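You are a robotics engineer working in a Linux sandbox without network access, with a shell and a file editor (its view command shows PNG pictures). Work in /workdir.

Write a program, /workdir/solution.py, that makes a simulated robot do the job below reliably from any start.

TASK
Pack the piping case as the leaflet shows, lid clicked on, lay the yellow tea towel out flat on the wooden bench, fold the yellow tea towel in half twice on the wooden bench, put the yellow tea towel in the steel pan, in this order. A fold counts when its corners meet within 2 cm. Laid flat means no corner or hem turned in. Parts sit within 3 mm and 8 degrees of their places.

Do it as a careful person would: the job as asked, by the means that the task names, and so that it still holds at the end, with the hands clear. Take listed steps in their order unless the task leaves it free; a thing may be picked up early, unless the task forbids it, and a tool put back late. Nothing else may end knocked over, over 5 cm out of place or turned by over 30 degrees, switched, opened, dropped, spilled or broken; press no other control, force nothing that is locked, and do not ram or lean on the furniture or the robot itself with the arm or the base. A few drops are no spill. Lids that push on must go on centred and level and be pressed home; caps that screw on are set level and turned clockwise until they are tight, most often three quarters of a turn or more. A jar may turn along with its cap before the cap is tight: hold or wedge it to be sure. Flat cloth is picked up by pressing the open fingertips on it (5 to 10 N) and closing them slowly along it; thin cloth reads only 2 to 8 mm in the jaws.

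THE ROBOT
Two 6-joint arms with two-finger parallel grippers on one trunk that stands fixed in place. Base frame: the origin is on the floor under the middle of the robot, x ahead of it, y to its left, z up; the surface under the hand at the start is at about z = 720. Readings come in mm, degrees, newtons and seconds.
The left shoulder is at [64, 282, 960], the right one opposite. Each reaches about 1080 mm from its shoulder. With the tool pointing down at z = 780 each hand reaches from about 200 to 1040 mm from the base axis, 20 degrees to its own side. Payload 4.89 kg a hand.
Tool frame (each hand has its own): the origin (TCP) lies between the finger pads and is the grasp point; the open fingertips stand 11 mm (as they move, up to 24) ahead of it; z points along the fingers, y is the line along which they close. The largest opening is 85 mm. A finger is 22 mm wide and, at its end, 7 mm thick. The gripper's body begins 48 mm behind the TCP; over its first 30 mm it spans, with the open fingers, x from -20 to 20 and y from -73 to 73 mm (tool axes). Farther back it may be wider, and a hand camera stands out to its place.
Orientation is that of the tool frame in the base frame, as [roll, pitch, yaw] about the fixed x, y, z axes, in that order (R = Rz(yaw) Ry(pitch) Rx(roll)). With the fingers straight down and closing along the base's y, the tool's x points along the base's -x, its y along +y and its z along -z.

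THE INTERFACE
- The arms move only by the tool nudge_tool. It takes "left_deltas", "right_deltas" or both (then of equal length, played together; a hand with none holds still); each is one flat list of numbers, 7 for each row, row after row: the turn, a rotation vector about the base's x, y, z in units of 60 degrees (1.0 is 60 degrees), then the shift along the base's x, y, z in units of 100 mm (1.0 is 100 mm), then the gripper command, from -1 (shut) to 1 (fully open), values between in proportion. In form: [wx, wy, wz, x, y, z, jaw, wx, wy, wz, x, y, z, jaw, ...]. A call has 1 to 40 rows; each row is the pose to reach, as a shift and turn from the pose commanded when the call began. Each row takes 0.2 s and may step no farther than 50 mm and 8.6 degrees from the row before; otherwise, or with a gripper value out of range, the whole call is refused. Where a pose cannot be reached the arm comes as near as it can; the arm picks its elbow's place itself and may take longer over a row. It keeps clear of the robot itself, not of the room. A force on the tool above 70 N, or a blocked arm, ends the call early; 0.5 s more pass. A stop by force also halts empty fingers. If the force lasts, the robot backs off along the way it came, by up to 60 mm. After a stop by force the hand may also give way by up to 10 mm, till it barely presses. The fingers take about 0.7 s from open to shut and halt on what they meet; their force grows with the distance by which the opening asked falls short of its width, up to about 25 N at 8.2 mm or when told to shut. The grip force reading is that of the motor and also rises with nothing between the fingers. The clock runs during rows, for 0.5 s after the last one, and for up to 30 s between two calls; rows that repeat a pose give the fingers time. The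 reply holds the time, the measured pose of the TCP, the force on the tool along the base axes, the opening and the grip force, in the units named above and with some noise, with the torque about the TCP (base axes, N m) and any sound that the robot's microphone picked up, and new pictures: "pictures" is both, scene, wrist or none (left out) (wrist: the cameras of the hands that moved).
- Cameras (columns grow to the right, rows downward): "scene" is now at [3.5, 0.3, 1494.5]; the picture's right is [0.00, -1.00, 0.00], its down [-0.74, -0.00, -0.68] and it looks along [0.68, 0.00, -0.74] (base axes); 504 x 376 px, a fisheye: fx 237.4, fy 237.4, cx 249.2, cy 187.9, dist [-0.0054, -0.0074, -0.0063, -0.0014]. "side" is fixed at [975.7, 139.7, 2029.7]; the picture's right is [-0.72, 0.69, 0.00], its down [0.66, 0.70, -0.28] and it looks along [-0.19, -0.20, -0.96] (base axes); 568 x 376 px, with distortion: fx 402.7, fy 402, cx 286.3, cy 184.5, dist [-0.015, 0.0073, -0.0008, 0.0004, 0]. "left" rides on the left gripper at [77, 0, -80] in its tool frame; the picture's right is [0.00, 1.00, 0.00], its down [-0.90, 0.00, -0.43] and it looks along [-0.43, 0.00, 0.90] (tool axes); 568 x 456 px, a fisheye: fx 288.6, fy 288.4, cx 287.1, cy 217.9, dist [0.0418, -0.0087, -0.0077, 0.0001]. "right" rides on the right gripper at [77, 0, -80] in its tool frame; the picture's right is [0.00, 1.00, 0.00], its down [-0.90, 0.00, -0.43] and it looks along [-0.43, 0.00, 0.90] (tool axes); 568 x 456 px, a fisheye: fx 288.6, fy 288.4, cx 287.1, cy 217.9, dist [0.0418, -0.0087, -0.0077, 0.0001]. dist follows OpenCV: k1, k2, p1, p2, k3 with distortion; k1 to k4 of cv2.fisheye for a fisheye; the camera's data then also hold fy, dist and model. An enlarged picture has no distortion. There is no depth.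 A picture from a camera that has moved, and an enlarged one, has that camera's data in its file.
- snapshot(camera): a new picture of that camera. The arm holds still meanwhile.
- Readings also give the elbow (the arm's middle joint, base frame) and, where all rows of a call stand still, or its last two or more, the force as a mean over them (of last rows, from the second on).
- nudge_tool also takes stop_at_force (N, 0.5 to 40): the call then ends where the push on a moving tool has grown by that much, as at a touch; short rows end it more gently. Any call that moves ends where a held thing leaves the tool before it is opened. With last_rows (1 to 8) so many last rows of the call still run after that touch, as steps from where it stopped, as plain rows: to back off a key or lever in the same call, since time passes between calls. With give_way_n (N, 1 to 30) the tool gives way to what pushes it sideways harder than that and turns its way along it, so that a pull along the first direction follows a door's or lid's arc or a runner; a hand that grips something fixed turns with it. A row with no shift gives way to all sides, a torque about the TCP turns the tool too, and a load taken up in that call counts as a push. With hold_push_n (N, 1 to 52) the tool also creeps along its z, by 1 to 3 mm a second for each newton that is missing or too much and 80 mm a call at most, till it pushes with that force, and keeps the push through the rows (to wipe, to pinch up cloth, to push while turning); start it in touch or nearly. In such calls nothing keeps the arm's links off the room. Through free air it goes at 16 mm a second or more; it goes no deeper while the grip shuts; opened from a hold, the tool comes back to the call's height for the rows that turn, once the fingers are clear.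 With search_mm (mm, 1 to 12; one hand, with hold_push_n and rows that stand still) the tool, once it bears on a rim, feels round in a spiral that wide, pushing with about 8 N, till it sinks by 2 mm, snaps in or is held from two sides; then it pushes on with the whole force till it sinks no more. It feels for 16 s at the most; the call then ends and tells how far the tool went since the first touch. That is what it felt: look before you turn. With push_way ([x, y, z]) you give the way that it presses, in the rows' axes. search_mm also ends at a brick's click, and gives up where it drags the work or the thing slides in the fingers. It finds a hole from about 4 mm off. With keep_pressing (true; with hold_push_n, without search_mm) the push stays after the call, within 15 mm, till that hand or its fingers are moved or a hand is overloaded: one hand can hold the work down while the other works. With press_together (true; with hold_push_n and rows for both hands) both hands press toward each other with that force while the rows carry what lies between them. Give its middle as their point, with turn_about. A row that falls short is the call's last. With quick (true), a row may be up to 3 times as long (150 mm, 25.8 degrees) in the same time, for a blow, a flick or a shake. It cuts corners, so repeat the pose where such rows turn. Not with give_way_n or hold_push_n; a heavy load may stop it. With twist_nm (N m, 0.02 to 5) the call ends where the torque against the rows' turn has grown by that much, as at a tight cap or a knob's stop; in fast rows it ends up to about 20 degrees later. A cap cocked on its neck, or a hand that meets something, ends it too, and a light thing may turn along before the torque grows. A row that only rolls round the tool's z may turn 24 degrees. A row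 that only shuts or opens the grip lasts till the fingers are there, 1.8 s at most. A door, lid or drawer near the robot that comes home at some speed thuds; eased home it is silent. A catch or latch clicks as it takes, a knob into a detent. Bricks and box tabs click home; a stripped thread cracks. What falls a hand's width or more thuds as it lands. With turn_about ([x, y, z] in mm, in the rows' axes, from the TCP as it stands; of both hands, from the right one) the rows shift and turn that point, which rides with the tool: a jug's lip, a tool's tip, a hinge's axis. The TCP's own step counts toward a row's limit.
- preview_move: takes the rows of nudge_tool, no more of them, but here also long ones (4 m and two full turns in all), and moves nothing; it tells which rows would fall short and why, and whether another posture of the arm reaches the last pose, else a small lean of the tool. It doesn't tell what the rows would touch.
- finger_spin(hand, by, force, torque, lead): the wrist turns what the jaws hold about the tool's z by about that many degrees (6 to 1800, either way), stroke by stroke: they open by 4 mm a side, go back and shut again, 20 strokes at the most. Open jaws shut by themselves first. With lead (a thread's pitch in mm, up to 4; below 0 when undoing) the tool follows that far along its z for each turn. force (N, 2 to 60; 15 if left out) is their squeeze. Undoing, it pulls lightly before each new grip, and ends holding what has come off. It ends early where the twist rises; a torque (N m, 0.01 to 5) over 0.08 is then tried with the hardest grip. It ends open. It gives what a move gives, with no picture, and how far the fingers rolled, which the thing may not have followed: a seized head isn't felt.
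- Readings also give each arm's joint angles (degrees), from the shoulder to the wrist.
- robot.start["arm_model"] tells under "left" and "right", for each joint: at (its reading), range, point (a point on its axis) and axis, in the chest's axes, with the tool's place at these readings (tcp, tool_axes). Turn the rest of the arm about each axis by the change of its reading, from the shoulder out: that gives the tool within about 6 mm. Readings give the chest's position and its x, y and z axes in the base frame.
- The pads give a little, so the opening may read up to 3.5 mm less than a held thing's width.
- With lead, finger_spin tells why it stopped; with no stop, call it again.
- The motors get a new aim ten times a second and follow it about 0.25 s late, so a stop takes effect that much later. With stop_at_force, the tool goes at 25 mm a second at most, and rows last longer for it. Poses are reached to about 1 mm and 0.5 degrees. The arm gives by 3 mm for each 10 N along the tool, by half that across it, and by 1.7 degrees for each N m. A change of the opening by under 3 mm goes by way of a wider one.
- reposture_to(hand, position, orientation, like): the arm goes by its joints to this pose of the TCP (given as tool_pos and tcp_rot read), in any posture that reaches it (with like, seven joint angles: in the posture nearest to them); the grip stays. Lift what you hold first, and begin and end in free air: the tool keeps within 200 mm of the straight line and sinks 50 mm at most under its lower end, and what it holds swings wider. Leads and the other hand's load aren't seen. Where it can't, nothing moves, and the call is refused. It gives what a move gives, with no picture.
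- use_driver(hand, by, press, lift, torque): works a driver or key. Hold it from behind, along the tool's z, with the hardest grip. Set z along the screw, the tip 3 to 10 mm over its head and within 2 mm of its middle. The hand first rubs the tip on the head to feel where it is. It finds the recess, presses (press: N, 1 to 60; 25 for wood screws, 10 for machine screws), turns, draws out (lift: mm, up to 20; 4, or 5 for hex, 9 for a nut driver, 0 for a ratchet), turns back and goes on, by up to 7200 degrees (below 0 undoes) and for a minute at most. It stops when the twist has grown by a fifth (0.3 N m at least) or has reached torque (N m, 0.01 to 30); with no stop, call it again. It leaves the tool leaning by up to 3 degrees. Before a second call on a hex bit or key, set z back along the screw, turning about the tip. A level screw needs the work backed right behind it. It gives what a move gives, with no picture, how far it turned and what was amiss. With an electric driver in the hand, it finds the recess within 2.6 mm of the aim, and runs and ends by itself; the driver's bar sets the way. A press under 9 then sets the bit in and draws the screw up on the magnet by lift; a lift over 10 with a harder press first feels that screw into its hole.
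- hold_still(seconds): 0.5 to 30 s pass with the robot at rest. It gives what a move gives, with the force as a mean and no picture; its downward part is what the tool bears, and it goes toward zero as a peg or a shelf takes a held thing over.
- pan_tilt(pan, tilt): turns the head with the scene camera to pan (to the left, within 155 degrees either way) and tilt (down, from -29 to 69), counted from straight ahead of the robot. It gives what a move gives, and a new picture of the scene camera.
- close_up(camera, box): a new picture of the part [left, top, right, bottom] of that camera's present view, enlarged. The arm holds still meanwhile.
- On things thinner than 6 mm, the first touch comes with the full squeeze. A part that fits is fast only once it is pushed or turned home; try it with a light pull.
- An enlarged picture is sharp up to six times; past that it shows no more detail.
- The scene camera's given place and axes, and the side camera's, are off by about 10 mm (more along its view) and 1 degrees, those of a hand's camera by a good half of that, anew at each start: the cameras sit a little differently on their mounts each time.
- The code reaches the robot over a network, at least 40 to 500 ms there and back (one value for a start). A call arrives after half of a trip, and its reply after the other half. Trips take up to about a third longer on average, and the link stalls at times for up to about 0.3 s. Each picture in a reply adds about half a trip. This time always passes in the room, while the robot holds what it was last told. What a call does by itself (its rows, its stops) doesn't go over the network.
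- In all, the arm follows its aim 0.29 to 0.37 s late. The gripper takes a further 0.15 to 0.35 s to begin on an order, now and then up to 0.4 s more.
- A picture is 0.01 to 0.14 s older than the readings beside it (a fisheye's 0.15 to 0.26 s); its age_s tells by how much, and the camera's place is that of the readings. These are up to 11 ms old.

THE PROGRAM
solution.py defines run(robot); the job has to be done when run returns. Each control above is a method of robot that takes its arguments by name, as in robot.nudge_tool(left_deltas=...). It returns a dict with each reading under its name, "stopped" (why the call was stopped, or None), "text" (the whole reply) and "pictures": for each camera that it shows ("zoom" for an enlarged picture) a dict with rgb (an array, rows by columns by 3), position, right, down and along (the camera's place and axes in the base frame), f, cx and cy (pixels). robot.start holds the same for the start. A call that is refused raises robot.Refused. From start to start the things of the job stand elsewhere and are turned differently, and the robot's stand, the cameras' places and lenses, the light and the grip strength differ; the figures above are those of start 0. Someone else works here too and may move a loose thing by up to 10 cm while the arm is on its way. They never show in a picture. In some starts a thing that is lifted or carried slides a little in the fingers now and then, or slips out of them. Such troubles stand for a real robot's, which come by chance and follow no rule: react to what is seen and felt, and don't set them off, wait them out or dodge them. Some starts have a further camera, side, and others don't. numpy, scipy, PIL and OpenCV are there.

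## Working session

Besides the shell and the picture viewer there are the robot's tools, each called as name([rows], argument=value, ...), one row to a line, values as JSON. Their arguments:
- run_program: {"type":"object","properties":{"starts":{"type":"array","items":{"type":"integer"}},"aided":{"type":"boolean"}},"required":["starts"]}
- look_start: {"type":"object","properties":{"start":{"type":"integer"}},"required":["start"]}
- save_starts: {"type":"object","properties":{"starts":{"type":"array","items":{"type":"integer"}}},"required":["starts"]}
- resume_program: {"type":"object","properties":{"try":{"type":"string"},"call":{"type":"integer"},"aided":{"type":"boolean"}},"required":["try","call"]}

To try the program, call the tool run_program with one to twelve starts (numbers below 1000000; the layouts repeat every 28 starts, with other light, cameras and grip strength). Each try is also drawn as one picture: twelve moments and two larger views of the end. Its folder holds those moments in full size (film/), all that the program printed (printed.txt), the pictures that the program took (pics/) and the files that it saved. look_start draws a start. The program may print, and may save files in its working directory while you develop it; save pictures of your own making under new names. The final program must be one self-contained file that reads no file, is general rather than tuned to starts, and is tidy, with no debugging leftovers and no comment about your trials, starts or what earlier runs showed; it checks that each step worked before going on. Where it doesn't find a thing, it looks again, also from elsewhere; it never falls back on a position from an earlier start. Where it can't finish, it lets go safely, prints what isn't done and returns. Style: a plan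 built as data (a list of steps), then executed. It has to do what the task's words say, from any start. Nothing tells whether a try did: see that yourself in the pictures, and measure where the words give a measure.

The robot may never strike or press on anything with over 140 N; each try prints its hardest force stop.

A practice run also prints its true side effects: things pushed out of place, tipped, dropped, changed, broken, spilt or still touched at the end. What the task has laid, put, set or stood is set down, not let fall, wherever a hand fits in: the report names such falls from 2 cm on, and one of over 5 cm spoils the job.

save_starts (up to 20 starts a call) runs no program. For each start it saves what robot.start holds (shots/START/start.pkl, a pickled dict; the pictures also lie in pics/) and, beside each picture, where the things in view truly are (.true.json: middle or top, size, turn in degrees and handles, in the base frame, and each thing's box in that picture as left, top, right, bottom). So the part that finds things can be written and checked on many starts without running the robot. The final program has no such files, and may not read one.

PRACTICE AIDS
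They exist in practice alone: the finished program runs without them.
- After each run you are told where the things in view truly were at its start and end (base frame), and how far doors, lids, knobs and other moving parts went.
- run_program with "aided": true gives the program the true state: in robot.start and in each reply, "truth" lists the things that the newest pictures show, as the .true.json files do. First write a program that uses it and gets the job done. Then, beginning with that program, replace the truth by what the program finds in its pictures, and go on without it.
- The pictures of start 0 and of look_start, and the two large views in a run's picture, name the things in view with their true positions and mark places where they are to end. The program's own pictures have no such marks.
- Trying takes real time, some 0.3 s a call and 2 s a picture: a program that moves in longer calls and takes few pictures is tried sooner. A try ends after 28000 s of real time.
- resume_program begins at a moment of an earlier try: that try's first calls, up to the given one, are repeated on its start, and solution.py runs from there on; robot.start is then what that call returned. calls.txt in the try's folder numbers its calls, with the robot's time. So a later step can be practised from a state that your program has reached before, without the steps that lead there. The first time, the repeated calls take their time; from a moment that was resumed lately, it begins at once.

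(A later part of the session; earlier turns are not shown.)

```bash
cd /workdir; cat src/g_survey.py
```

```text
# ---------------------------------------------------------------- finding the things of the job

BENCH = (695.0, 1200.0, 1.0)
LEAFLET = (193.0, 420.0, 265.0)
LEAFLET_LEAN = 27.0
PAN = (215.0, 275.0, 40.0)
BOARD = (220.0, 240.0, 8.0)
CASE = (200.0, 112.0, 13.0)
LID = (194.0, 106.0, 57.0)
KNOB = (54.0, 15.0, 26.0)
DISC_RADIUS = 16.9
PEG_PLACES = np.array([(38.0 * (k - 2), 24.0, 0.0) for k in range(5)] + [(38.0 * (k - 1.5), -24.0, 0.0) for k in range(4)])
PEGS = [f"peg {k}" for k in range(len(PEG_PLACES))]

# Hue, and brightness beside that of the wood.
COLOURS = {"brown": (19, 0.45), "pink": (340, 1.0), "purple": (278, 0.55), "blue": (225, 0.65), "teal": (177, 0.6),
           "green": (122, 0.55), "yellow": (48, 1.0), "orange": (25, 1.0), "red": (3, 0.8)}
WARM = ("brown", "yellow", "orange", "red")


def vivid(view):
    """Where a picture is more strongly coloured than the wood, the floor and the cloth are."""
    warm = float(np.clip(view.wood_saturation + 0.13, 0.58, 0.74))
    needed = np.interp(view.hue, [0, 8, 14, 42, 48, 58, 74, 290, 320, 340, 360],
                       [0.45, warm - 0.08, warm, warm, 0.74, 0.74, 0.3, 0.26, 0.15, 0.19, 0.45])
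    return ramp(view.saturation - needed, -0.05, 0.07) * ramp(view.saturation * view.brightness, 0.06, 0.12)


def typical_hue(hues):
    rough = bearing(np.mean([heading(hue) for hue in hues], 0))
    return (rough + np.median(wrap(hues - rough))) % 360


def colour_at(views, points):
    """The hue and the brightness that these points have in the views that see them."""
    hues, brightness = [], []
    for view in views:
        pixels = view.project(points[view.sees(points)])
        if len(pixels):
            hues += list(view.sample(view.hue, pixels, nearest=True))
            brightness += list(view.sample(view.brightness, pixels))
    return (typical_hue(np.array(hues)), float(np.median(brightness))) if hues else None


def colour_mismatch(colour, shade):
    hue, brightness = shade
    return (wrap(colour[0] - hue) / (12 if abs(wrap(hue - 20)) < 45 else 22)) ** 2 + (math.log(colour[1] / brightness) / 0.5) ** 2


def piping_tip(pose, nose=5.3):
    return Cone(pose, 12.0, 16.0, 43.0, nose)


def resting_tip(xy, yaw, tilt, ground, nose=5.3):
    """A tip that touches the ground, with its middle over xy and its nose tilted from upright toward `yaw`."""
    axes = turn(UP, yaw) @ turn([0, 1, 0], tilt)
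    tip = piping_tip(Pose(at_height(xy, 0) - axes[:, 2] * 21.5, axes), nose)
    return piping_tip(tip.pose.shifted(UP * (ground - tip.corners()[:, 2].min())), nose)


class Scene:
    """What stands on the bench. All that is found goes into the rig's record of things to keep clear of."""

    def __init__(self, rig):
        self.rig, self.things, self.floor = rig, rig.things, rig.floor
        self.bench = None
        self.pegs = {}
        self.shades = {hand: COLOURS for hand in HANDS}
        self.packed = []
        self.is_closed = False

    def area(self, scale):
        return Sheet.around(self.bench.pose.p, (BENCH[0] + 160, BENCH[1] + 160), scale, self.bench.yaw)

    def on_bench(self, margin):
        return lambda points: self.bench.plan_distance(points) < -margin

    def support(self, xy):
        """The name of what a small thing at this place lies on."""
        under = [name for name in ("case", "board") if name in self.things and self.things[name].plan_distance(xy) < 4]
        return under[0] if under else "bench"

    def ground(self, xy):
        return self.floor if self.support(xy) == "bench" else self.things[self.support(xy)].top

    def taken(self):
        """The part of the bench's level that is no free bench, the towel aside."""
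        sheet = self.area(4.0)
        points = sheet.points() + UP * 4
        taken = self.bench.plan_distance(points) > 0
        for name, thing in self.things.items():
            if name != "towel":
                taken |= np.minimum(thing.plan_distance(points), thing.distance(points)) < (45 if name in self.loose_colours() else 1)
        return Region(sheet, taken)

    def loose_colours(self):
        return [name for name in COLOURS if name not in self.packed]

    def without(self, views, *names, margin=4.0):
        solids = [self.things[name].corners(margin) for name in names if name in self.things]
        return [view.without(solids) for view in views]

    def without_likes(self, views, colour):
        """These views without the discs, the pegs and the packed tips that have nearly this colour."""
        likes = [name for name in COLOURS if abs(wrap(COLOURS[name][0] - COLOURS[colour][0])) < 45]
        views = self.without(views, *(name if name in self.packed else PEGS[self.pegs[name]] for name in likes), margin=1.0)
        return [view.without([self.seat(name).p + circle(DISC_RADIUS + 1) for name in likes]) for view in views]

    def find_box(self, views, measures, size, base, least, near=None):
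        """A box of this size whose top shows high in one of the measures; None if none scores at least so much."""
        def top(values):
            return [Box.standing(values, values[2], size, base).outline(base + height)]

        length, width, height = size
        layers = [(base + height, patch(length - 8, width - 8), border(length + 8, width + 8, 22))]
        area = self.area(4.0) if near is None else Sheet.around(near, (length + width + 200,) * 2, 4.0)
        place, score, measure = max(((*match_stencil(views, area, measure, layers, math.hypot(length, width) / 2 + 40, range(0, 180, 4),
                                                     self.on_bench(min(length, width) / 4)), measure) for measure in measures),
                                    key=lambda match: match[1])
        log('  box',size,round(score,2),measure.__name__)
        if score < least:
            return None
        place = fit_outline(views, top, place, np.array([15.0, 15.0, 4.0]), (14, 8, 5), 9.0, measure).values
        return Box.standing(place, place[2], size, base)

    # ---- the furniture

    def find_bench(self, views):
        depth, length, _ = BENCH
        layers = [(self.floor, border(depth - 160, length - 160, 75), border(depth + 10, length + 10, 75))]
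        area = Sheet.around((700, 0, self.floor), (2200, 3000), 14.0)
        place, score = match_stencil(views, area, wood, layers, 800, range(0, 180, 3))
        if score < 0.35:
            return False
        place[2] = wrap(place[2] + (180 if heading(place[2])[:2] @ place[:2] < 0 else 0))
        self.bench = Box.standing(place, place[2], BENCH, self.floor - 1)
        return True

    def refine_bench(self, views):
        def solid(values):
            return [Box.standing(values, values[2], BENCH, self.floor - 1).outline(self.floor)]

        fit = fit_outline(views, solid, [*self.bench.pose.p[:2], self.bench.yaw], np.array([30.0, 30.0, 3.0]),
                          (50, 25, 12, 7), 25.0, wood)
        self.bench = Box.standing(fit.values, fit.values[2], BENCH, self.floor - 1)
        for name, side in (("furniture on the left", 1), ("furniture on the right", -1)):
            middle = self.bench.pose.to_base([0, side * (BENCH[1] / 2 + 405), 0])
            self.things[name] = Box.standing(middle, self.bench.yaw, (BENCH[0] + 160, 800, 50), self.floor)
        behind = self.bench.pose.to_base([BENCH[0] / 2 + 270, 0, 0])
        self.things["furniture behind"] = Box.standing(behind, self.bench.yaw, (600, BENCH[1] + 800, 420), self.floor)

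    def find_leaflet(self, views):
        depth, width, height = LEAFLET
        slope = math.tan(math.radians(LEAFLET_LEAN))
        layers = [(self.floor, patch(30, width, (17, 0)), patch(30, width, (-17, 0)))]
        for rise in (30, 90, 160):
            strip, wider = patch(30, width, (slope * rise, 0)), patch(30, width + 100, (slope * rise, 0))
            layers.append((self.floor + rise, strip, lambda x, y, a=strip, b=wider: b(x, y) & ~a(x, y)))

        def front(values):
            corners = [(slope * rise, side * width / 2, rise) for side in (-1, 1) for rise in (0, height)]
            return [Pose(at_height(values, self.floor), turn(UP, values[2])).to_base(corners)]

        views = self.without(views, "pan", "case")
        place, score = match_stencil(views, self.area(5.0), paper, layers, 300, self.bench.yaw + np.arange(-45, 46, 3),
                                     lambda points: self.on_bench(60)(points) & (self.bench.pose.to_local(points)[..., 0] > 0))
        if score < 0.3:
            return False
        place = fit_outline(views, front, place, np.array([20.0, 20.0, 8.0]), (35, 20, 10), 15.0, paper).values
        foot = Pose(at_height(place, self.floor), turn(UP, place[2]))
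        face = foot.r @ turn([0, 1, 0], LEAFLET_LEAN)
        slant = height / math.cos(math.radians(LEAFLET_LEAN))
        self.things["leaflet"] = Box(Pose(foot.p + face @ [10, 0, slant / 2], face), np.array([20.0, width + 6, slant]))
        self.things["leaflet's back"] = Box.standing(foot.to_base([depth - 35, 0, 0]), place[2], (70, width, height), self.floor)
        return True

    # ---- the case

    @property
    def case(self):
        box = self.things["case"]
        return Pose(at_height(box.pose.p, box.top), box.pose.r)

    def set_case(self, place):
        self.things["case"] = Box.standing(place, place[2], CASE, self.floor)
        for name, peg in zip(PEGS, PEG_PLACES):
            self.things[name] = Cone(Pose(self.case.to_base(peg), self.case.r), 10.0, 4.0, 19.0, 5.0)
        for colour in self.packed:
            self.things[colour] = piping_tip(self.seat(colour))

    def seat(self, colour):
        return self.things[PEGS[self.pegs[colour]]].pose

    def find_case(self, views):
        def discs(x, y, radius=14):
            return np.min([np.hypot(x - peg[0], y - peg[1]) for peg in PEG_PLACES], 0) < radius

        layers = [(self.floor + CASE[2], lambda x, y: patch(*CASE[:2])(x, y) & ~discs(x, y, 19), discs)]
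        place, score = match_stencil(views, self.area(3.0), colourless, layers, 118,
                                     range(0, 360, 4), self.on_bench(20))
        if score > 0.4:
            self.set_case(place)
        return score > 0.4

    def fit_case(self, views, calibrate=(), reaches=(6, 3)):
        """Measures the case by its coloured discs, and with it how the cameras to calibrate sit on their mounts."""
        def discs(values):
            for view in views:
                if view.camera in calibrate:
                    view.remount(values[3:].reshape(-1, 6)[calibrate.index(view.camera)])
            top = Pose(at_height(values, self.floor + CASE[2]), turn(UP, values[2]))
            return [top.to_base(peg + circle(DISC_RADIUS)) for peg in PEG_PLACES]

        guess = np.concatenate([[*self.case.p[:2], self.things["case"].yaw], *(self.rig.mounts[hand] for hand in calibrate)])
        spread = np.array([12.0, 12.0, 3.0] + [5.0, 5.0, 6.0, 0.5, 0.5, 0.5] * len(calibrate))
        rough = fit_outline(views, discs, guess, spread, reaches, 6.0, lambda view: -colourless(view))
        return fit_outline(views, discs, rough.values, spread, (3, 1.5), 3.5, tolerance=0.6)

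    def check_case(self, view, update=True):
        """Measures the case anew in a close picture; False if it is not there any more."""
        fit = self.fit_case(self.without([view], *PEGS, *self.packed, margin=0.8))
        log('  casefit',np.round(fit.values-[*self.case.p[:2],self.things["case"].yaw],1),round(fit.agreement,2),round(fit.coverage,2))
        if update and fit.agreement > 0.6 and fit.coverage > 0.12:
            self.set_case(fit.values)
        return fit.agreement > 0.55

    def name_pegs(self, views):
        colours = [colour_at(views, self.case.to_base(peg + circle(13.0))) for peg in PEG_PLACES]
        if None in colours:
            return False
        names = list(COLOURS)
        rows, columns = linear_sum_assignment([[colour_mismatch(colour, COLOURS[name]) for name in names] for colour in colours])
        self.pegs = {names[column]: int(row) for row, column in zip(rows, columns)}
        for hand in HANDS:
            own = [view for view in views if view.camera == hand]
            self.shades[hand] = {name: colour_at(own, self.seat(name).p + circle(13.0)) or COLOURS[name] for name in names}
        return True

    def tinted(self, view, colour):
        """Where a picture shows this colour, in shade or as bright as the same camera saw it on the case."""
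        off = np.minimum(*(abs(wrap(view.hue - shades[colour][0])) for shades in (COLOURS, self.shades[view.camera])))
        return (vivid(view) * ramp(off, *((16, 9) if colour in WARM else (36, 24)))).astype(np.float32)

    def mismatches(self, views, tip):
        """How badly the tip's colour in these pictures fits that of each loose tip; None if they do not show it."""
        points = tip.pose.to_base(np.vstack([circle(radius, z) for radius, z in ((9.5, 7), (9.5, 14), (7, 21), (5, 29))]))
        hues, glare, brightness = [], [], []
        for view in views:
            pixels = view.project(points[view.sees(points)])
            pixels = pixels[view.sample(vivid(view).astype(np.float32), pixels) > 0.3] if len(pixels) else pixels
            if len(pixels) > 10:
                hues += list(view.sample(view.hue, pixels, nearest=True))
                glare += list(view.sample(view.rgb, pixels, nearest=True).max(1))
                brightness += list(view.sample(view.brightness, pixels))
        if not hues:
            return None
        seen = typical_hue(np.array(hues)[np.array(glare) <= max(np.percentile(glare, 15), 240)]), np.median(brightness)
        return {name: colour_mismatch(seen, COLOURS[name]) for name in self.loose_colours()}

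    # ---- the other things

    def find_pan(self, views, least=0.55, near=None):
        pan = self.find_box(self.without(views, "leaflet", "case"), (pale, white), PAN, self.floor, least, near)
        if pan:
            self.things["pan"] = Tray(pan.pose, pan.size)
        return pan is not None

    def set_lid(self, pose):
        """`pose` is that of the middle of the lid's top face."""
        self.things["lid"] = Box(pose.advanced(-LID[2] / 2), np.array(LID))
        self.things["knob"] = Box(pose.advanced(KNOB[2] / 2), np.array(KNOB))

    def find_lid(self, views):
        lid = self.find_box(self.without(views, "leaflet", "case", "pan"), (pale, white), LID, self.floor + BOARD[2], 0.45)
        if lid:
            self.set_lid(lid.pose.advanced(LID[2] / 2))
        return lid is not None

    def find_board(self, views):
        board = self.find_box(self.without(views, "leaflet", "lid", "pan"), (dark_grey,), BOARD, self.floor, 0.35)
        if board:
            self.things["board"] = board
        return board is not None

    def follow_closed_case(self, views):
        """Notices if the closed case has been moved, as far as these pictures show it."""
        lid, views = self.things["lid"], self.without(views, "leaflet", "pan")
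        found = self.find_box(views, (pale, white), LID, lid.top - LID[2], 0.62, lid.pose.p)
        if found and dist(found.pose.p, lid.pose.p) > 20 and all(
                any(view.sees(box.outline(lid.top)).all() for view in views) for box in (lid, found)):
            log('CASE MOVED',found.pose.p-lid.pose.p)
            self.set_lid(found.pose.advanced(LID[2] / 2))
            self.things["case"] = Box.standing(found.pose.p, found.yaw, CASE, self.floor)

    def find_towel(self, views):
        sheet = self.area(2.0)
        sheet.frame.p[2] = self.floor + 2
        cloth = Cloth.find(self.without(views, "leaflet", "case", "lid"), sheet)
        if cloth:
            self.things["towel"] = cloth
        return cloth

    # ---- the tips

    def measure_tip(self, views, colour, near, search, known=None):
        """The tip of this colour within `search` mm of a place, and how well it fits the pictures (1 at best).

        From aslant a tip that stands looks much like one that lies, so how it was `known` to be counts too.
        """
        ground, matches = self.ground(near), []
        sheet = Sheet.around(at_height(near, ground + 14), (2 * search + 110,) * 2, 1.25)
        flats = [view.flatten(sheet, self.tinted(view, colour)) for view in views]
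        for yaw, tilt in [(0, 0)] + [(yaw, 103) for yaw in range(0, 360, 20)]:
            corners, score = resting_tip(near, yaw, tilt, ground).corners(), 0.0
            for view, (values, seen) in zip(views, flats):
                inside = np.zeros((89, 89), np.uint8)
                outline = (view.cast(corners, ground + 14) - sheet.frame.p)[:, :2] / sheet.scale + 44
                cv2.fillConvexPoly(inside, cv2.convexHull(np.round(outline).astype(np.int32)), 1)
                around = cv2.dilate(inside, np.ones((9, 9))) - inside
                kernel = (inside / inside.sum() - around / around.sum()).astype(np.float32)
                score = score + cv2.filter2D(((values - 0.3) * seen).astype(np.float32), -1, kernel) / len(views)
            score = np.where(np.linalg.norm(sheet.points() - sheet.frame.p, axis=-1) < search, score, -1)
            row, column = np.unravel_index(np.argmax(score), score.shape)
            matches.append((score[row, column], sheet.to_base([column, row])[:2], yaw, tilt))
        fits = [(0.0, 0.0, None)]
        for score, xy, yaw, tilt in [matches[0], max(matches[1:], key=lambda match: match[0])]:
            if score < 0.15:
                continue
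            ground = self.ground(xy)
            fit = fit_outline(views, lambda v: [resting_tip(v, v[2], v[3], ground, v[4]).corners()], [*xy, yaw, tilt, 5.3],
                              np.array([5.0, 5.0, 25.0, 4.0 if tilt else 0.01, 0.5]), (4, 2.5, 1.5), 2.5, tolerance=0.7)
            tip, quality = resting_tip(fit.values, *fit.values[2:4], ground, fit.values[4]), (score + fit.agreement) / 2
            unchanged = known is not None and dist(known.middle, tip.middle) < 18 and known.axis @ tip.axis > 0.8
            fits.append((quality + 0.15 * unchanged, quality, tip))
        _, quality, tip = max(fits, key=lambda fit: fit[0])
        return tip, quality

    def find_tips(self, views):
        """Finds the tips that are not packed yet."""
        views = self.without(self.without(views, "leaflet", "lid", *self.packed), "case", *PEGS, margin=-1.0)
        names, sheet, found = self.loose_colours(), self.area(3.0), []
        sheet.frame.p[2] += 18
        for name in names:
            values = merged(views, sheet, lambda view: self.tinted(view, name))[0] * self.on_bench(-15)(sheet.points())
            blobs = cv2.GaussianBlur(values, (0, 0), 2.2) - cv2.GaussianBlur(values, (0, 0), 7)
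            peaks = np.argwhere((blobs == cv2.dilate(blobs, np.ones((11, 11)))) & (blobs > 0.1))
            for row, column in sorted(peaks, key=lambda peak: -blobs[tuple(peak)])[:4]:
                place = sheet.to_base([column, row])
                best = sorted((view for view in views if view.sees(place + circle(14.0)).mean() > 0.6),
                              key=lambda view: dist(view.pose.p, place) / unit(view.pose.p - place)[2] ** 3)[:2]
                tip, quality = self.measure_tip(best, name, place, 16.0) if best else (None, 0)
                mismatches = quality > 0.4 and self.mismatches(best, tip)
                if mismatches:
                    in_the_cloth = name in WARM and self.things["towel"].plan_distance(place) < -15
                    found.append((quality - 0.35 * in_the_cloth, tip, mismatches))
        found.sort(key=lambda item: -item[0])
        found = [item for k, item in enumerate(found) if all(dist(item[1].middle, better[1].middle) > 17 for better in found[:k])]
        costs = np.array([[min(mismatches[name] + 10 * (1 - quality), 9) for name in names]
                          for quality, _, mismatches in found]).reshape(len(found), len(names))
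        for name in names:
            self.things.pop(name, None)
        for row, column in zip(*linear_sum_assignment(costs)):
            if costs[row, column] < 9:
                self.things[names[column]] = found[row][1]

    # ---- looking round

    def overview(self, places=((-150, -390), (90, -390), (90, 0), (-150, 0), (-150, 370), (90, 370)), distance=430.0, swing=0.0):
        """Pictures from high over these places of the bench, given from its middle to the back and to the left."""
        views = [self.rig.look_at(self.bench.pose.to_base([back, left, 0]), distance, yaw=self.bench.yaw + swing, aim=8.0)
                 for back, left in places]
        return [view for view in views if view]

    def keep_above(self, height):
        self.things["unexplored"] = Box.standing(self.bench.pose.p, self.bench.yaw, (*BENCH[:2], height), self.floor)

    def locate_bench(self):
        rig = self.rig
        views = [rig.view_of(camera, rig.robot.start["pictures"][camera]) for camera in ("scene",) + HANDS]
        rig.move({hand: [Pose(at_height(rig.pose(hand).p, rig.resting_pose(hand).p[2]), rig.pose(hand).r)] for hand in HANDS})
        for pan in (0, -45, 45, None):
            if self.find_bench(views):
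                return
            if pan is not None:
                rig.reading = rig.robot.pan_tilt(pan=pan, tilt=48)
                views.append(rig.look("scene"))
        raise Failed("the wooden bench is not in sight")

    def calibrate(self):
        """Measures the case from several sides, which also shows how the hands' cameras sit on their mounts."""
        views = []
        for hand in sorted(HANDS, key=self.rig.is_parked):
            outward = bearing(self.case.p - self.rig.arms[hand].base)
            for swing, distance, slant, aim in ((-65, 240, 0, 4), (0, 300, 20, 20), (65, 240, 0, 12)):
                views.append(self.rig.look_at(self.case.p, distance, (hand,), outward + swing, slant, aim))
        views = [view for view in views if view]
        hands = tuple(hand for hand in HANDS if any(view.camera == hand for view in views))
        if not views:
            return False
        self.find_case(views)
        fit = self.fit_case(views, hands, (17, 12, 8, 5))
        if fit.agreement < 0.6:
            return False
        self.set_case(fit.values[:3])
        self.rig.mounts.update(zip(hands, fit.values[3:].reshape(-1, 6)))
        return self.name_pegs(views)

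    def survey(self):
        self.locate_bench()
        views = []
        for swing in (0, 50, -50):
            self.keep_above(LEAFLET[2] + 15)
            views += self.overview(swing=swing)
            self.refine_bench(views)
            if self.find_case(views) and self.find_pan(views) and self.find_leaflet(views):
                self.keep_above(LID[2] + KNOB[2] + 15)
                if self.pegs or self.calibrate():
                    for view in views:
                        view.remount(self.rig.mounts[view.camera])
                    self.refine_bench(views)
                    if self.find_pan(views) and self.find_leaflet(views) and self.find_lid(views) and self.find_towel(views):
                        self.find_board(views)
                        self.find_tips(views)
                        del self.things["unexplored"]
                        return
        raise Failed("the case, its lid, the leaflet, the towel and the pan were not all found")

    def look_again(self, swing=0.0, closely=False):
        """Looks over the whole bench for the loose things, and if asked from close by round the lid."""
        self.keep_above(LID[2] + KNOB[2] + 15)
        views = self.overview(swing=swing)
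        if closely:
            back, left, _ = self.bench.pose.to_local(self.things["lid"].pose.p)
            views += self.overview([(back + b, left + a) for a in (-170, 0, 170) for b in (-250, -60)], 270.0, -swing)
        del self.things["unexplored"]
        self.find_pan(views)
        self.find_lid(views)
        self.find_towel(views)
        if self.find_case(views):
            for _ in range(2):
                view = self.rig.look_at(self.case.p, 220.0)
                if view:
                    self.set_case(self.fit_case(self.without([view], *PEGS, *self.packed), reaches=(12, 8, 4)).values)
        self.find_tips(views)
```

```bash
cd /workdir; ls; ls tries 2>/dev/null | tail -5; cat dev/lib.py | head -60; cat dev/t_kin.py | head -80; sed -n 262,290p src/h_case.py
```

```text
dev
exp
pics
runs
shots
solution.py
src
start0
view
import sys,glob,json,pickle,os
sys.path.insert(0,'/workdir/dev')
from truth import truth,start
from mont import mont
for f in sorted(glob.glob('/workdir/src/*.py')): exec(compile(open(f).read(),f,'exec'))
def bgr(i): return np.ascontiguousarray(i[...,::-1])
def show(ims,cols,labels=None,size=None,out='/workdir/view/a.png'): cv2.imwrite(out,mont([bgr(i) if i.ndim==3 else i for i in ims],cols,labels,size))
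def loadpic(png):
    d=json.load(open(png[:-3]+'json')); d['rgb']=bgr(cv2.imread(png)); return d
class Still:
    """fake robot that only returns the start pictures"""
    def __init__(s,n): s.start=start(n)
    def snapshot(s,camera): return {'pictures':{camera:s.start['pictures'][camera]}}
def shots(run):
    out=[json.loads(l) for l in open(f'/workdir/runs/{run}/shots.jsonl')]
    pngs=[p for p in sorted(glob.glob(f'/workdir/runs/{run}/pics/*.png'),key=lambda p:int(os.path.basename(p).split('_')[0])) if not os.path.basename(p).startswith('000')]
    pngs=pngs[len(pngs)-len(out):] if len(pngs)>len(out) else pngs
    for d,p in zip(out,pngs):
        assert p.endswith(d['cam']+'.png'),(p,d['cam']); d['png']=p
    return [d for d in out if 'png' in d]
class Fake:
    def __init__(s,n): s.start=start(n%28)
def mkrig(run): return Rig(Fake(int(run.split('start')[1])))
def mkview(rig,d):
    rig.reading=d['reading']; p=dict(d['pic']); p['rgb']=bgr(cv2.imread(d['png'])); return rig.view_of(d['camera'],p)
"""offline kinematic test of the towel pipeline with ideal cloth: python dev/t_kin.py N..."""
import sys
VERB='-v' in sys.argv
OUT=[]
V=dict(back=12,hem=45,lean1=50,lean2=48,force2=8.4,step=5.5,open=64,force4=8)
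def log(*a):
    OUT.append(' '.join(map(str,a)))
    if VERB: print(*a)
exec(open('/workdir/dev/lib.py').read())
np.set_printoptions(suppress=True,linewidth=200,precision=1)
class KinRobot:
    def __init__(s,n):
        s.start=start(n); s.r=dict(s.start); s.time=0; s.rig=None; s.mingap=999; s.minclear=999; s.layers=0
    def nudge_tool(s,pictures=None,**kw):
        rig=s.rig; r=dict(s.r); tr={}
        for h in HANDS:
            if h+'_deltas' not in kw: continue
            D=np.reshape(kw[h+'_deltas'],(-1,7)); P=rig.pose(h)
            st=np.diff(np.vstack([np.zeros(7),D]),axis=0)
            assert np.linalg.norm(st[:,3:6],axis=1).max()<=.5001 and max(np.linalg.norm(turn_between(rotation(a*60),rotation(b*60))) for a,b in zip(np.vstack([np.zeros(3),D[:-1,:3]]),D[:,:3]))<=8.6,('step',st)
            tr[h]=[Pose(P.p+d[3:6]*100,rotation(d[:3]*60)@P.r) for d in D]
            if 'stop_at_force' in kw:
                if len([k for k in kw if 'deltas' in k])==2: pass
                else: tr[h]=[q for q in tr[h] if q.advanced(finger_reach(rig.opening[h])).p[2]-11*abs(q.r[2,0])>720] or [P]
        if len(tr)==2 and 'stop_at_force' in kw:
            ok=[k for k in range(len(tr['left'])) if dist(tr['left'][k].advanced(24).p,tr['right'][k].advanced(24).p)<=s.span] or [0]
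            tr={h:tr[h][:ok[-1]+1] for h in tr}
        for h in tr:
            J,f,_=rig.arms[h].solve(*stacked(tr[h])); a=rig.arms[h]
            if not ((J>=a.low-[3,3,9,4,8,3])&(J<=a.high+[3,3,9,4,8,3])).all(): log('!! unreachable row',h,np.round(J[~f][0]))
            c=rig.clearance(h,tr[h],ignore=('bench','towel')).min(); s.minclear=min(s.minclear,c)
            if c<6: log('!! close',h,round(c),[n for n in rig.things if n!='towel' and rig.clearance(h,tr[h],ignore=('bench','towel',n)).min()>c+.1],len(tr[h]),np.round(tr[h][-1].p),rig.spread(h))
            Q=tr[h][-1]; w=(np.reshape(kw[h+'_deltas'],(-1,7))[-1,6]+1)*42.5
            r[h+'_tool_pos']=Q.p.tolist(); r[h+'_tcp_rot']=Rotation.from_matrix(Q.r).as_euler('xyz',degrees=True).tolist(); r[h+'_gripper_width']=max(w,{0:2.4,1:4.,2:9.}[s.layers]); r[h+'_finger_force']=25.
        g=rig.arm_gap(tr); s.mingap=min(s.mingap,g.min())
        if g.min()<9:
            import traceback; log('!! gap',round(g.min()),int(g.argmin()),len(g),[f.name for f in traceback.extract_stack()[-7:-2]])
        pass; s.time+=.2*len(next(iter(tr.values())))+.8
        r['stopped']=None; r['text']=''; s.r=r; return r
def mkscene(n):
    rb=KinRobot(n); rig=Rig(rb); rb.rig=rig; sc=Scene(rig); T=truth(n); B=T['wooden bench']; yaw=B['yaw']-90; yaw=wrap(yaw,180) if abs(wrap(yaw,180))<44 else 45
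    sc.bench=Box.standing(B['top'],yaw,BENCH,719); F=level_frame(at_height(B['top'],720)-heading(yaw)*347.5,yaw)
    t=T['piping case']; sc.things['case']=Box.standing(t['centre'],t['yaw'],CASE,720); sc.set_lid(level_frame(at_height(t['centre'],783),t['yaw']))
    t=T['towel pan']; b=Box.standing(t['top'],t['yaw'],PAN,720); sc.things['pan']=Tray(b.pose,b.size)
    sc.things['board']=Box.standing(F.to_base([314,335,0]),yaw,BOARD,720)
    foot=level_frame(F.to_base([448,70,0]),yaw); face=foot.r@turn([0,1,0],27); sl=265/math.cos(math.radians(27))
    sc.things['leaflet']=Box(Pose(foot.p+face@[10,0,sl/2],face),np.array([20.,480,sl])); sc.things["leaflet's back"]=Box.standing(foot.to_base([158,0,0]),yaw,(70,480,265),720)
    for nm,sd in (('fl',1),('fr',-1)): sc.things[nm]=Box.standing(sc.bench.pose.to_base([0,sd*1005,0]),yaw,(855,800,50),720)
    sc.things['behind']=Box.standing(sc.bench.pose.to_base([BENCH[0]/2+270,0,0]),yaw,(600,2000,420),720)
    for h in HANDS:
        Q=rig.resting_pose(h); rb.r[h+'_tool_pos']=Q.p.tolist(); rb.r[h+'_tcp_rot']=Rotation.from_matrix(Q.r).as_euler('xyz',degrees=True).tolist()
    rig.reading=rb.r
    return rb,rig,sc,T
def mkcloth(sc,polys):
    sh=sc.area(2.0); sh.frame.p[2]=722; m=np.zeros(sh.shape,np.uint8)
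    for P in polys: cv2.fillPoly(m,[np.int32(sh.to_pixels(np.array(P))*16)],1,shift=4)
    sc.things['towel']=Cloth(sh,m>0,np.ones(sh.shape,bool),[]); return sc.things['towel']
Cloth.roughness=Cloth.bluntness=lambda *a:1.0
ClothHands.holds_all=lambda *a:True; Folder.pan_has_moved=lambda *a:"-M" in sys.argv
Cloth.edge_on_top=lambda s,c:0.006*((c.point[1]>s.middle[1])==('-L' in sys.argv))
def trial(n):
    rb,rig,sc,T=mkscene(n); H=ClothHands(rig,sc); sp=Spreader(H); fo=Folder(H); state={}
    t=T['yellow tea towel']; c=at_height(t['centre'],722); A=at_height(t['own_corners'][3],722); fr=level_frame(A,bearing(c-A))
    state['polys']=[c+circle(95),fr.to_base([(0,0,0),(90,90,0),(90,-90,0)])]; mkcloth(sc,state['polys'])
    rig.look=lambda cam:'view'; sc.find_towel=lambda v:mkcloth(sc,state['polys']); sc.find_pan=lambda v:True
    H.displacement=lambda *a:np.zeros(3)
    ost=H.stretch
    def stretch(l): rb.span=470 if l>460 else (384 if H.span>300 else 281); ost(l)
    H.stretch=stretch; olay=H.lay
    def lay(s,speed):
        olay(s,speed); F=s.lay.frame; d=s.hang.drop
        rect=lambda a,b,w:F.to_base([(a,-w/2,0),(b,-w/2,0),(b,w/2,0),(a,w/2,0)])
        if d>450: P=[F.to_base([(0,0,0),(70,70,0),(350,90,0),(350,-90,0),(70,-70,0)])]
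        elif d>340: P=[rect(0,418 if s.lay.height<10 else 300,318)]
        elif d==261: P=[rect(0,318 if s.lay.height<10 else 230,418)]
        elif d==232: P=[F.to_base([(0,69*k,0),(225,240*k,0),(225,-230*k,0)]) for k in (1,-1)]
        elif len(s.hang.holds)==2: P=[rect(0,d+(15 if d>180 else 23),318 if d>180 else 210)]
        else: P=[sc.things['pan'].pose.to_base([(-75,-100,0),(75,-100,0),(75,100,0),(-75,100,0)])]
        state['polys']=P
    H.lay=lay; t0=time.time(); res='OK'
    def pick(self, colour, carry):
        """Takes the tip and tells where it is in the tool's frame."""
        rig, hand, grip = self.rig, carry.hand, carry.grip
        before = self.things[colour]
        rig.travel(hand, grip.shifted(UP * self.HOVER), opening=carry.opening, settle=1, ignore=("towel", colour))
        if self.sight_tip(rig.look(hand), colour, 10.0) > 9:
            raise Missed(f"the {colour} tip has moved")
        grip = grip.shifted((self.things[colour].middle - before.middle) * [1, 1, 0])
        self.failed_grips.append(grip.r)
        rig.move({hand: [grip.shifted(UP * 38)]})
        rig.move({hand: [grip]}, speed=5.0, stop_at_force=5.0)
        if rig.pose(hand).p[2] > grip.p[2] + 5:
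            raise Missed(f"the hand met something beside the {colour} tip")
        rig.jaws([hand], 26.0, over=2)
        rig.jaws([hand], 0.0, over=1, wait=2)
        if not 17 < rig.width(hand) < 28:
            raise Missed(f"the {colour} tip is not in the fingers")
        self.failed_grips.pop()
        carry.grip = rig.pose(hand)
        held = carry.grip.inverse().carrying(self.things.pop(colour).pose)
        axis = unit(held.r[:, 2] * [1, 0, 1])
        foot = held.advanced(10).p * [1, 0, 1] - axis * 10
        rig.shift(hand, UP * self.HOVER, speed=20.0)
        held = Pose(foot, np.column_stack([np.cross([0, 1, 0], axis), [0, 1, 0], axis]))
        return self.tip_in_hand(hand, rig.picture(hand), held, 0.03)

    def hover_with(self, hand, tool, held):
        """Carries the tip to above a tool pose; tells where it sits in the fingers by then, and what the camera sees."""
        rig = self.rig
```

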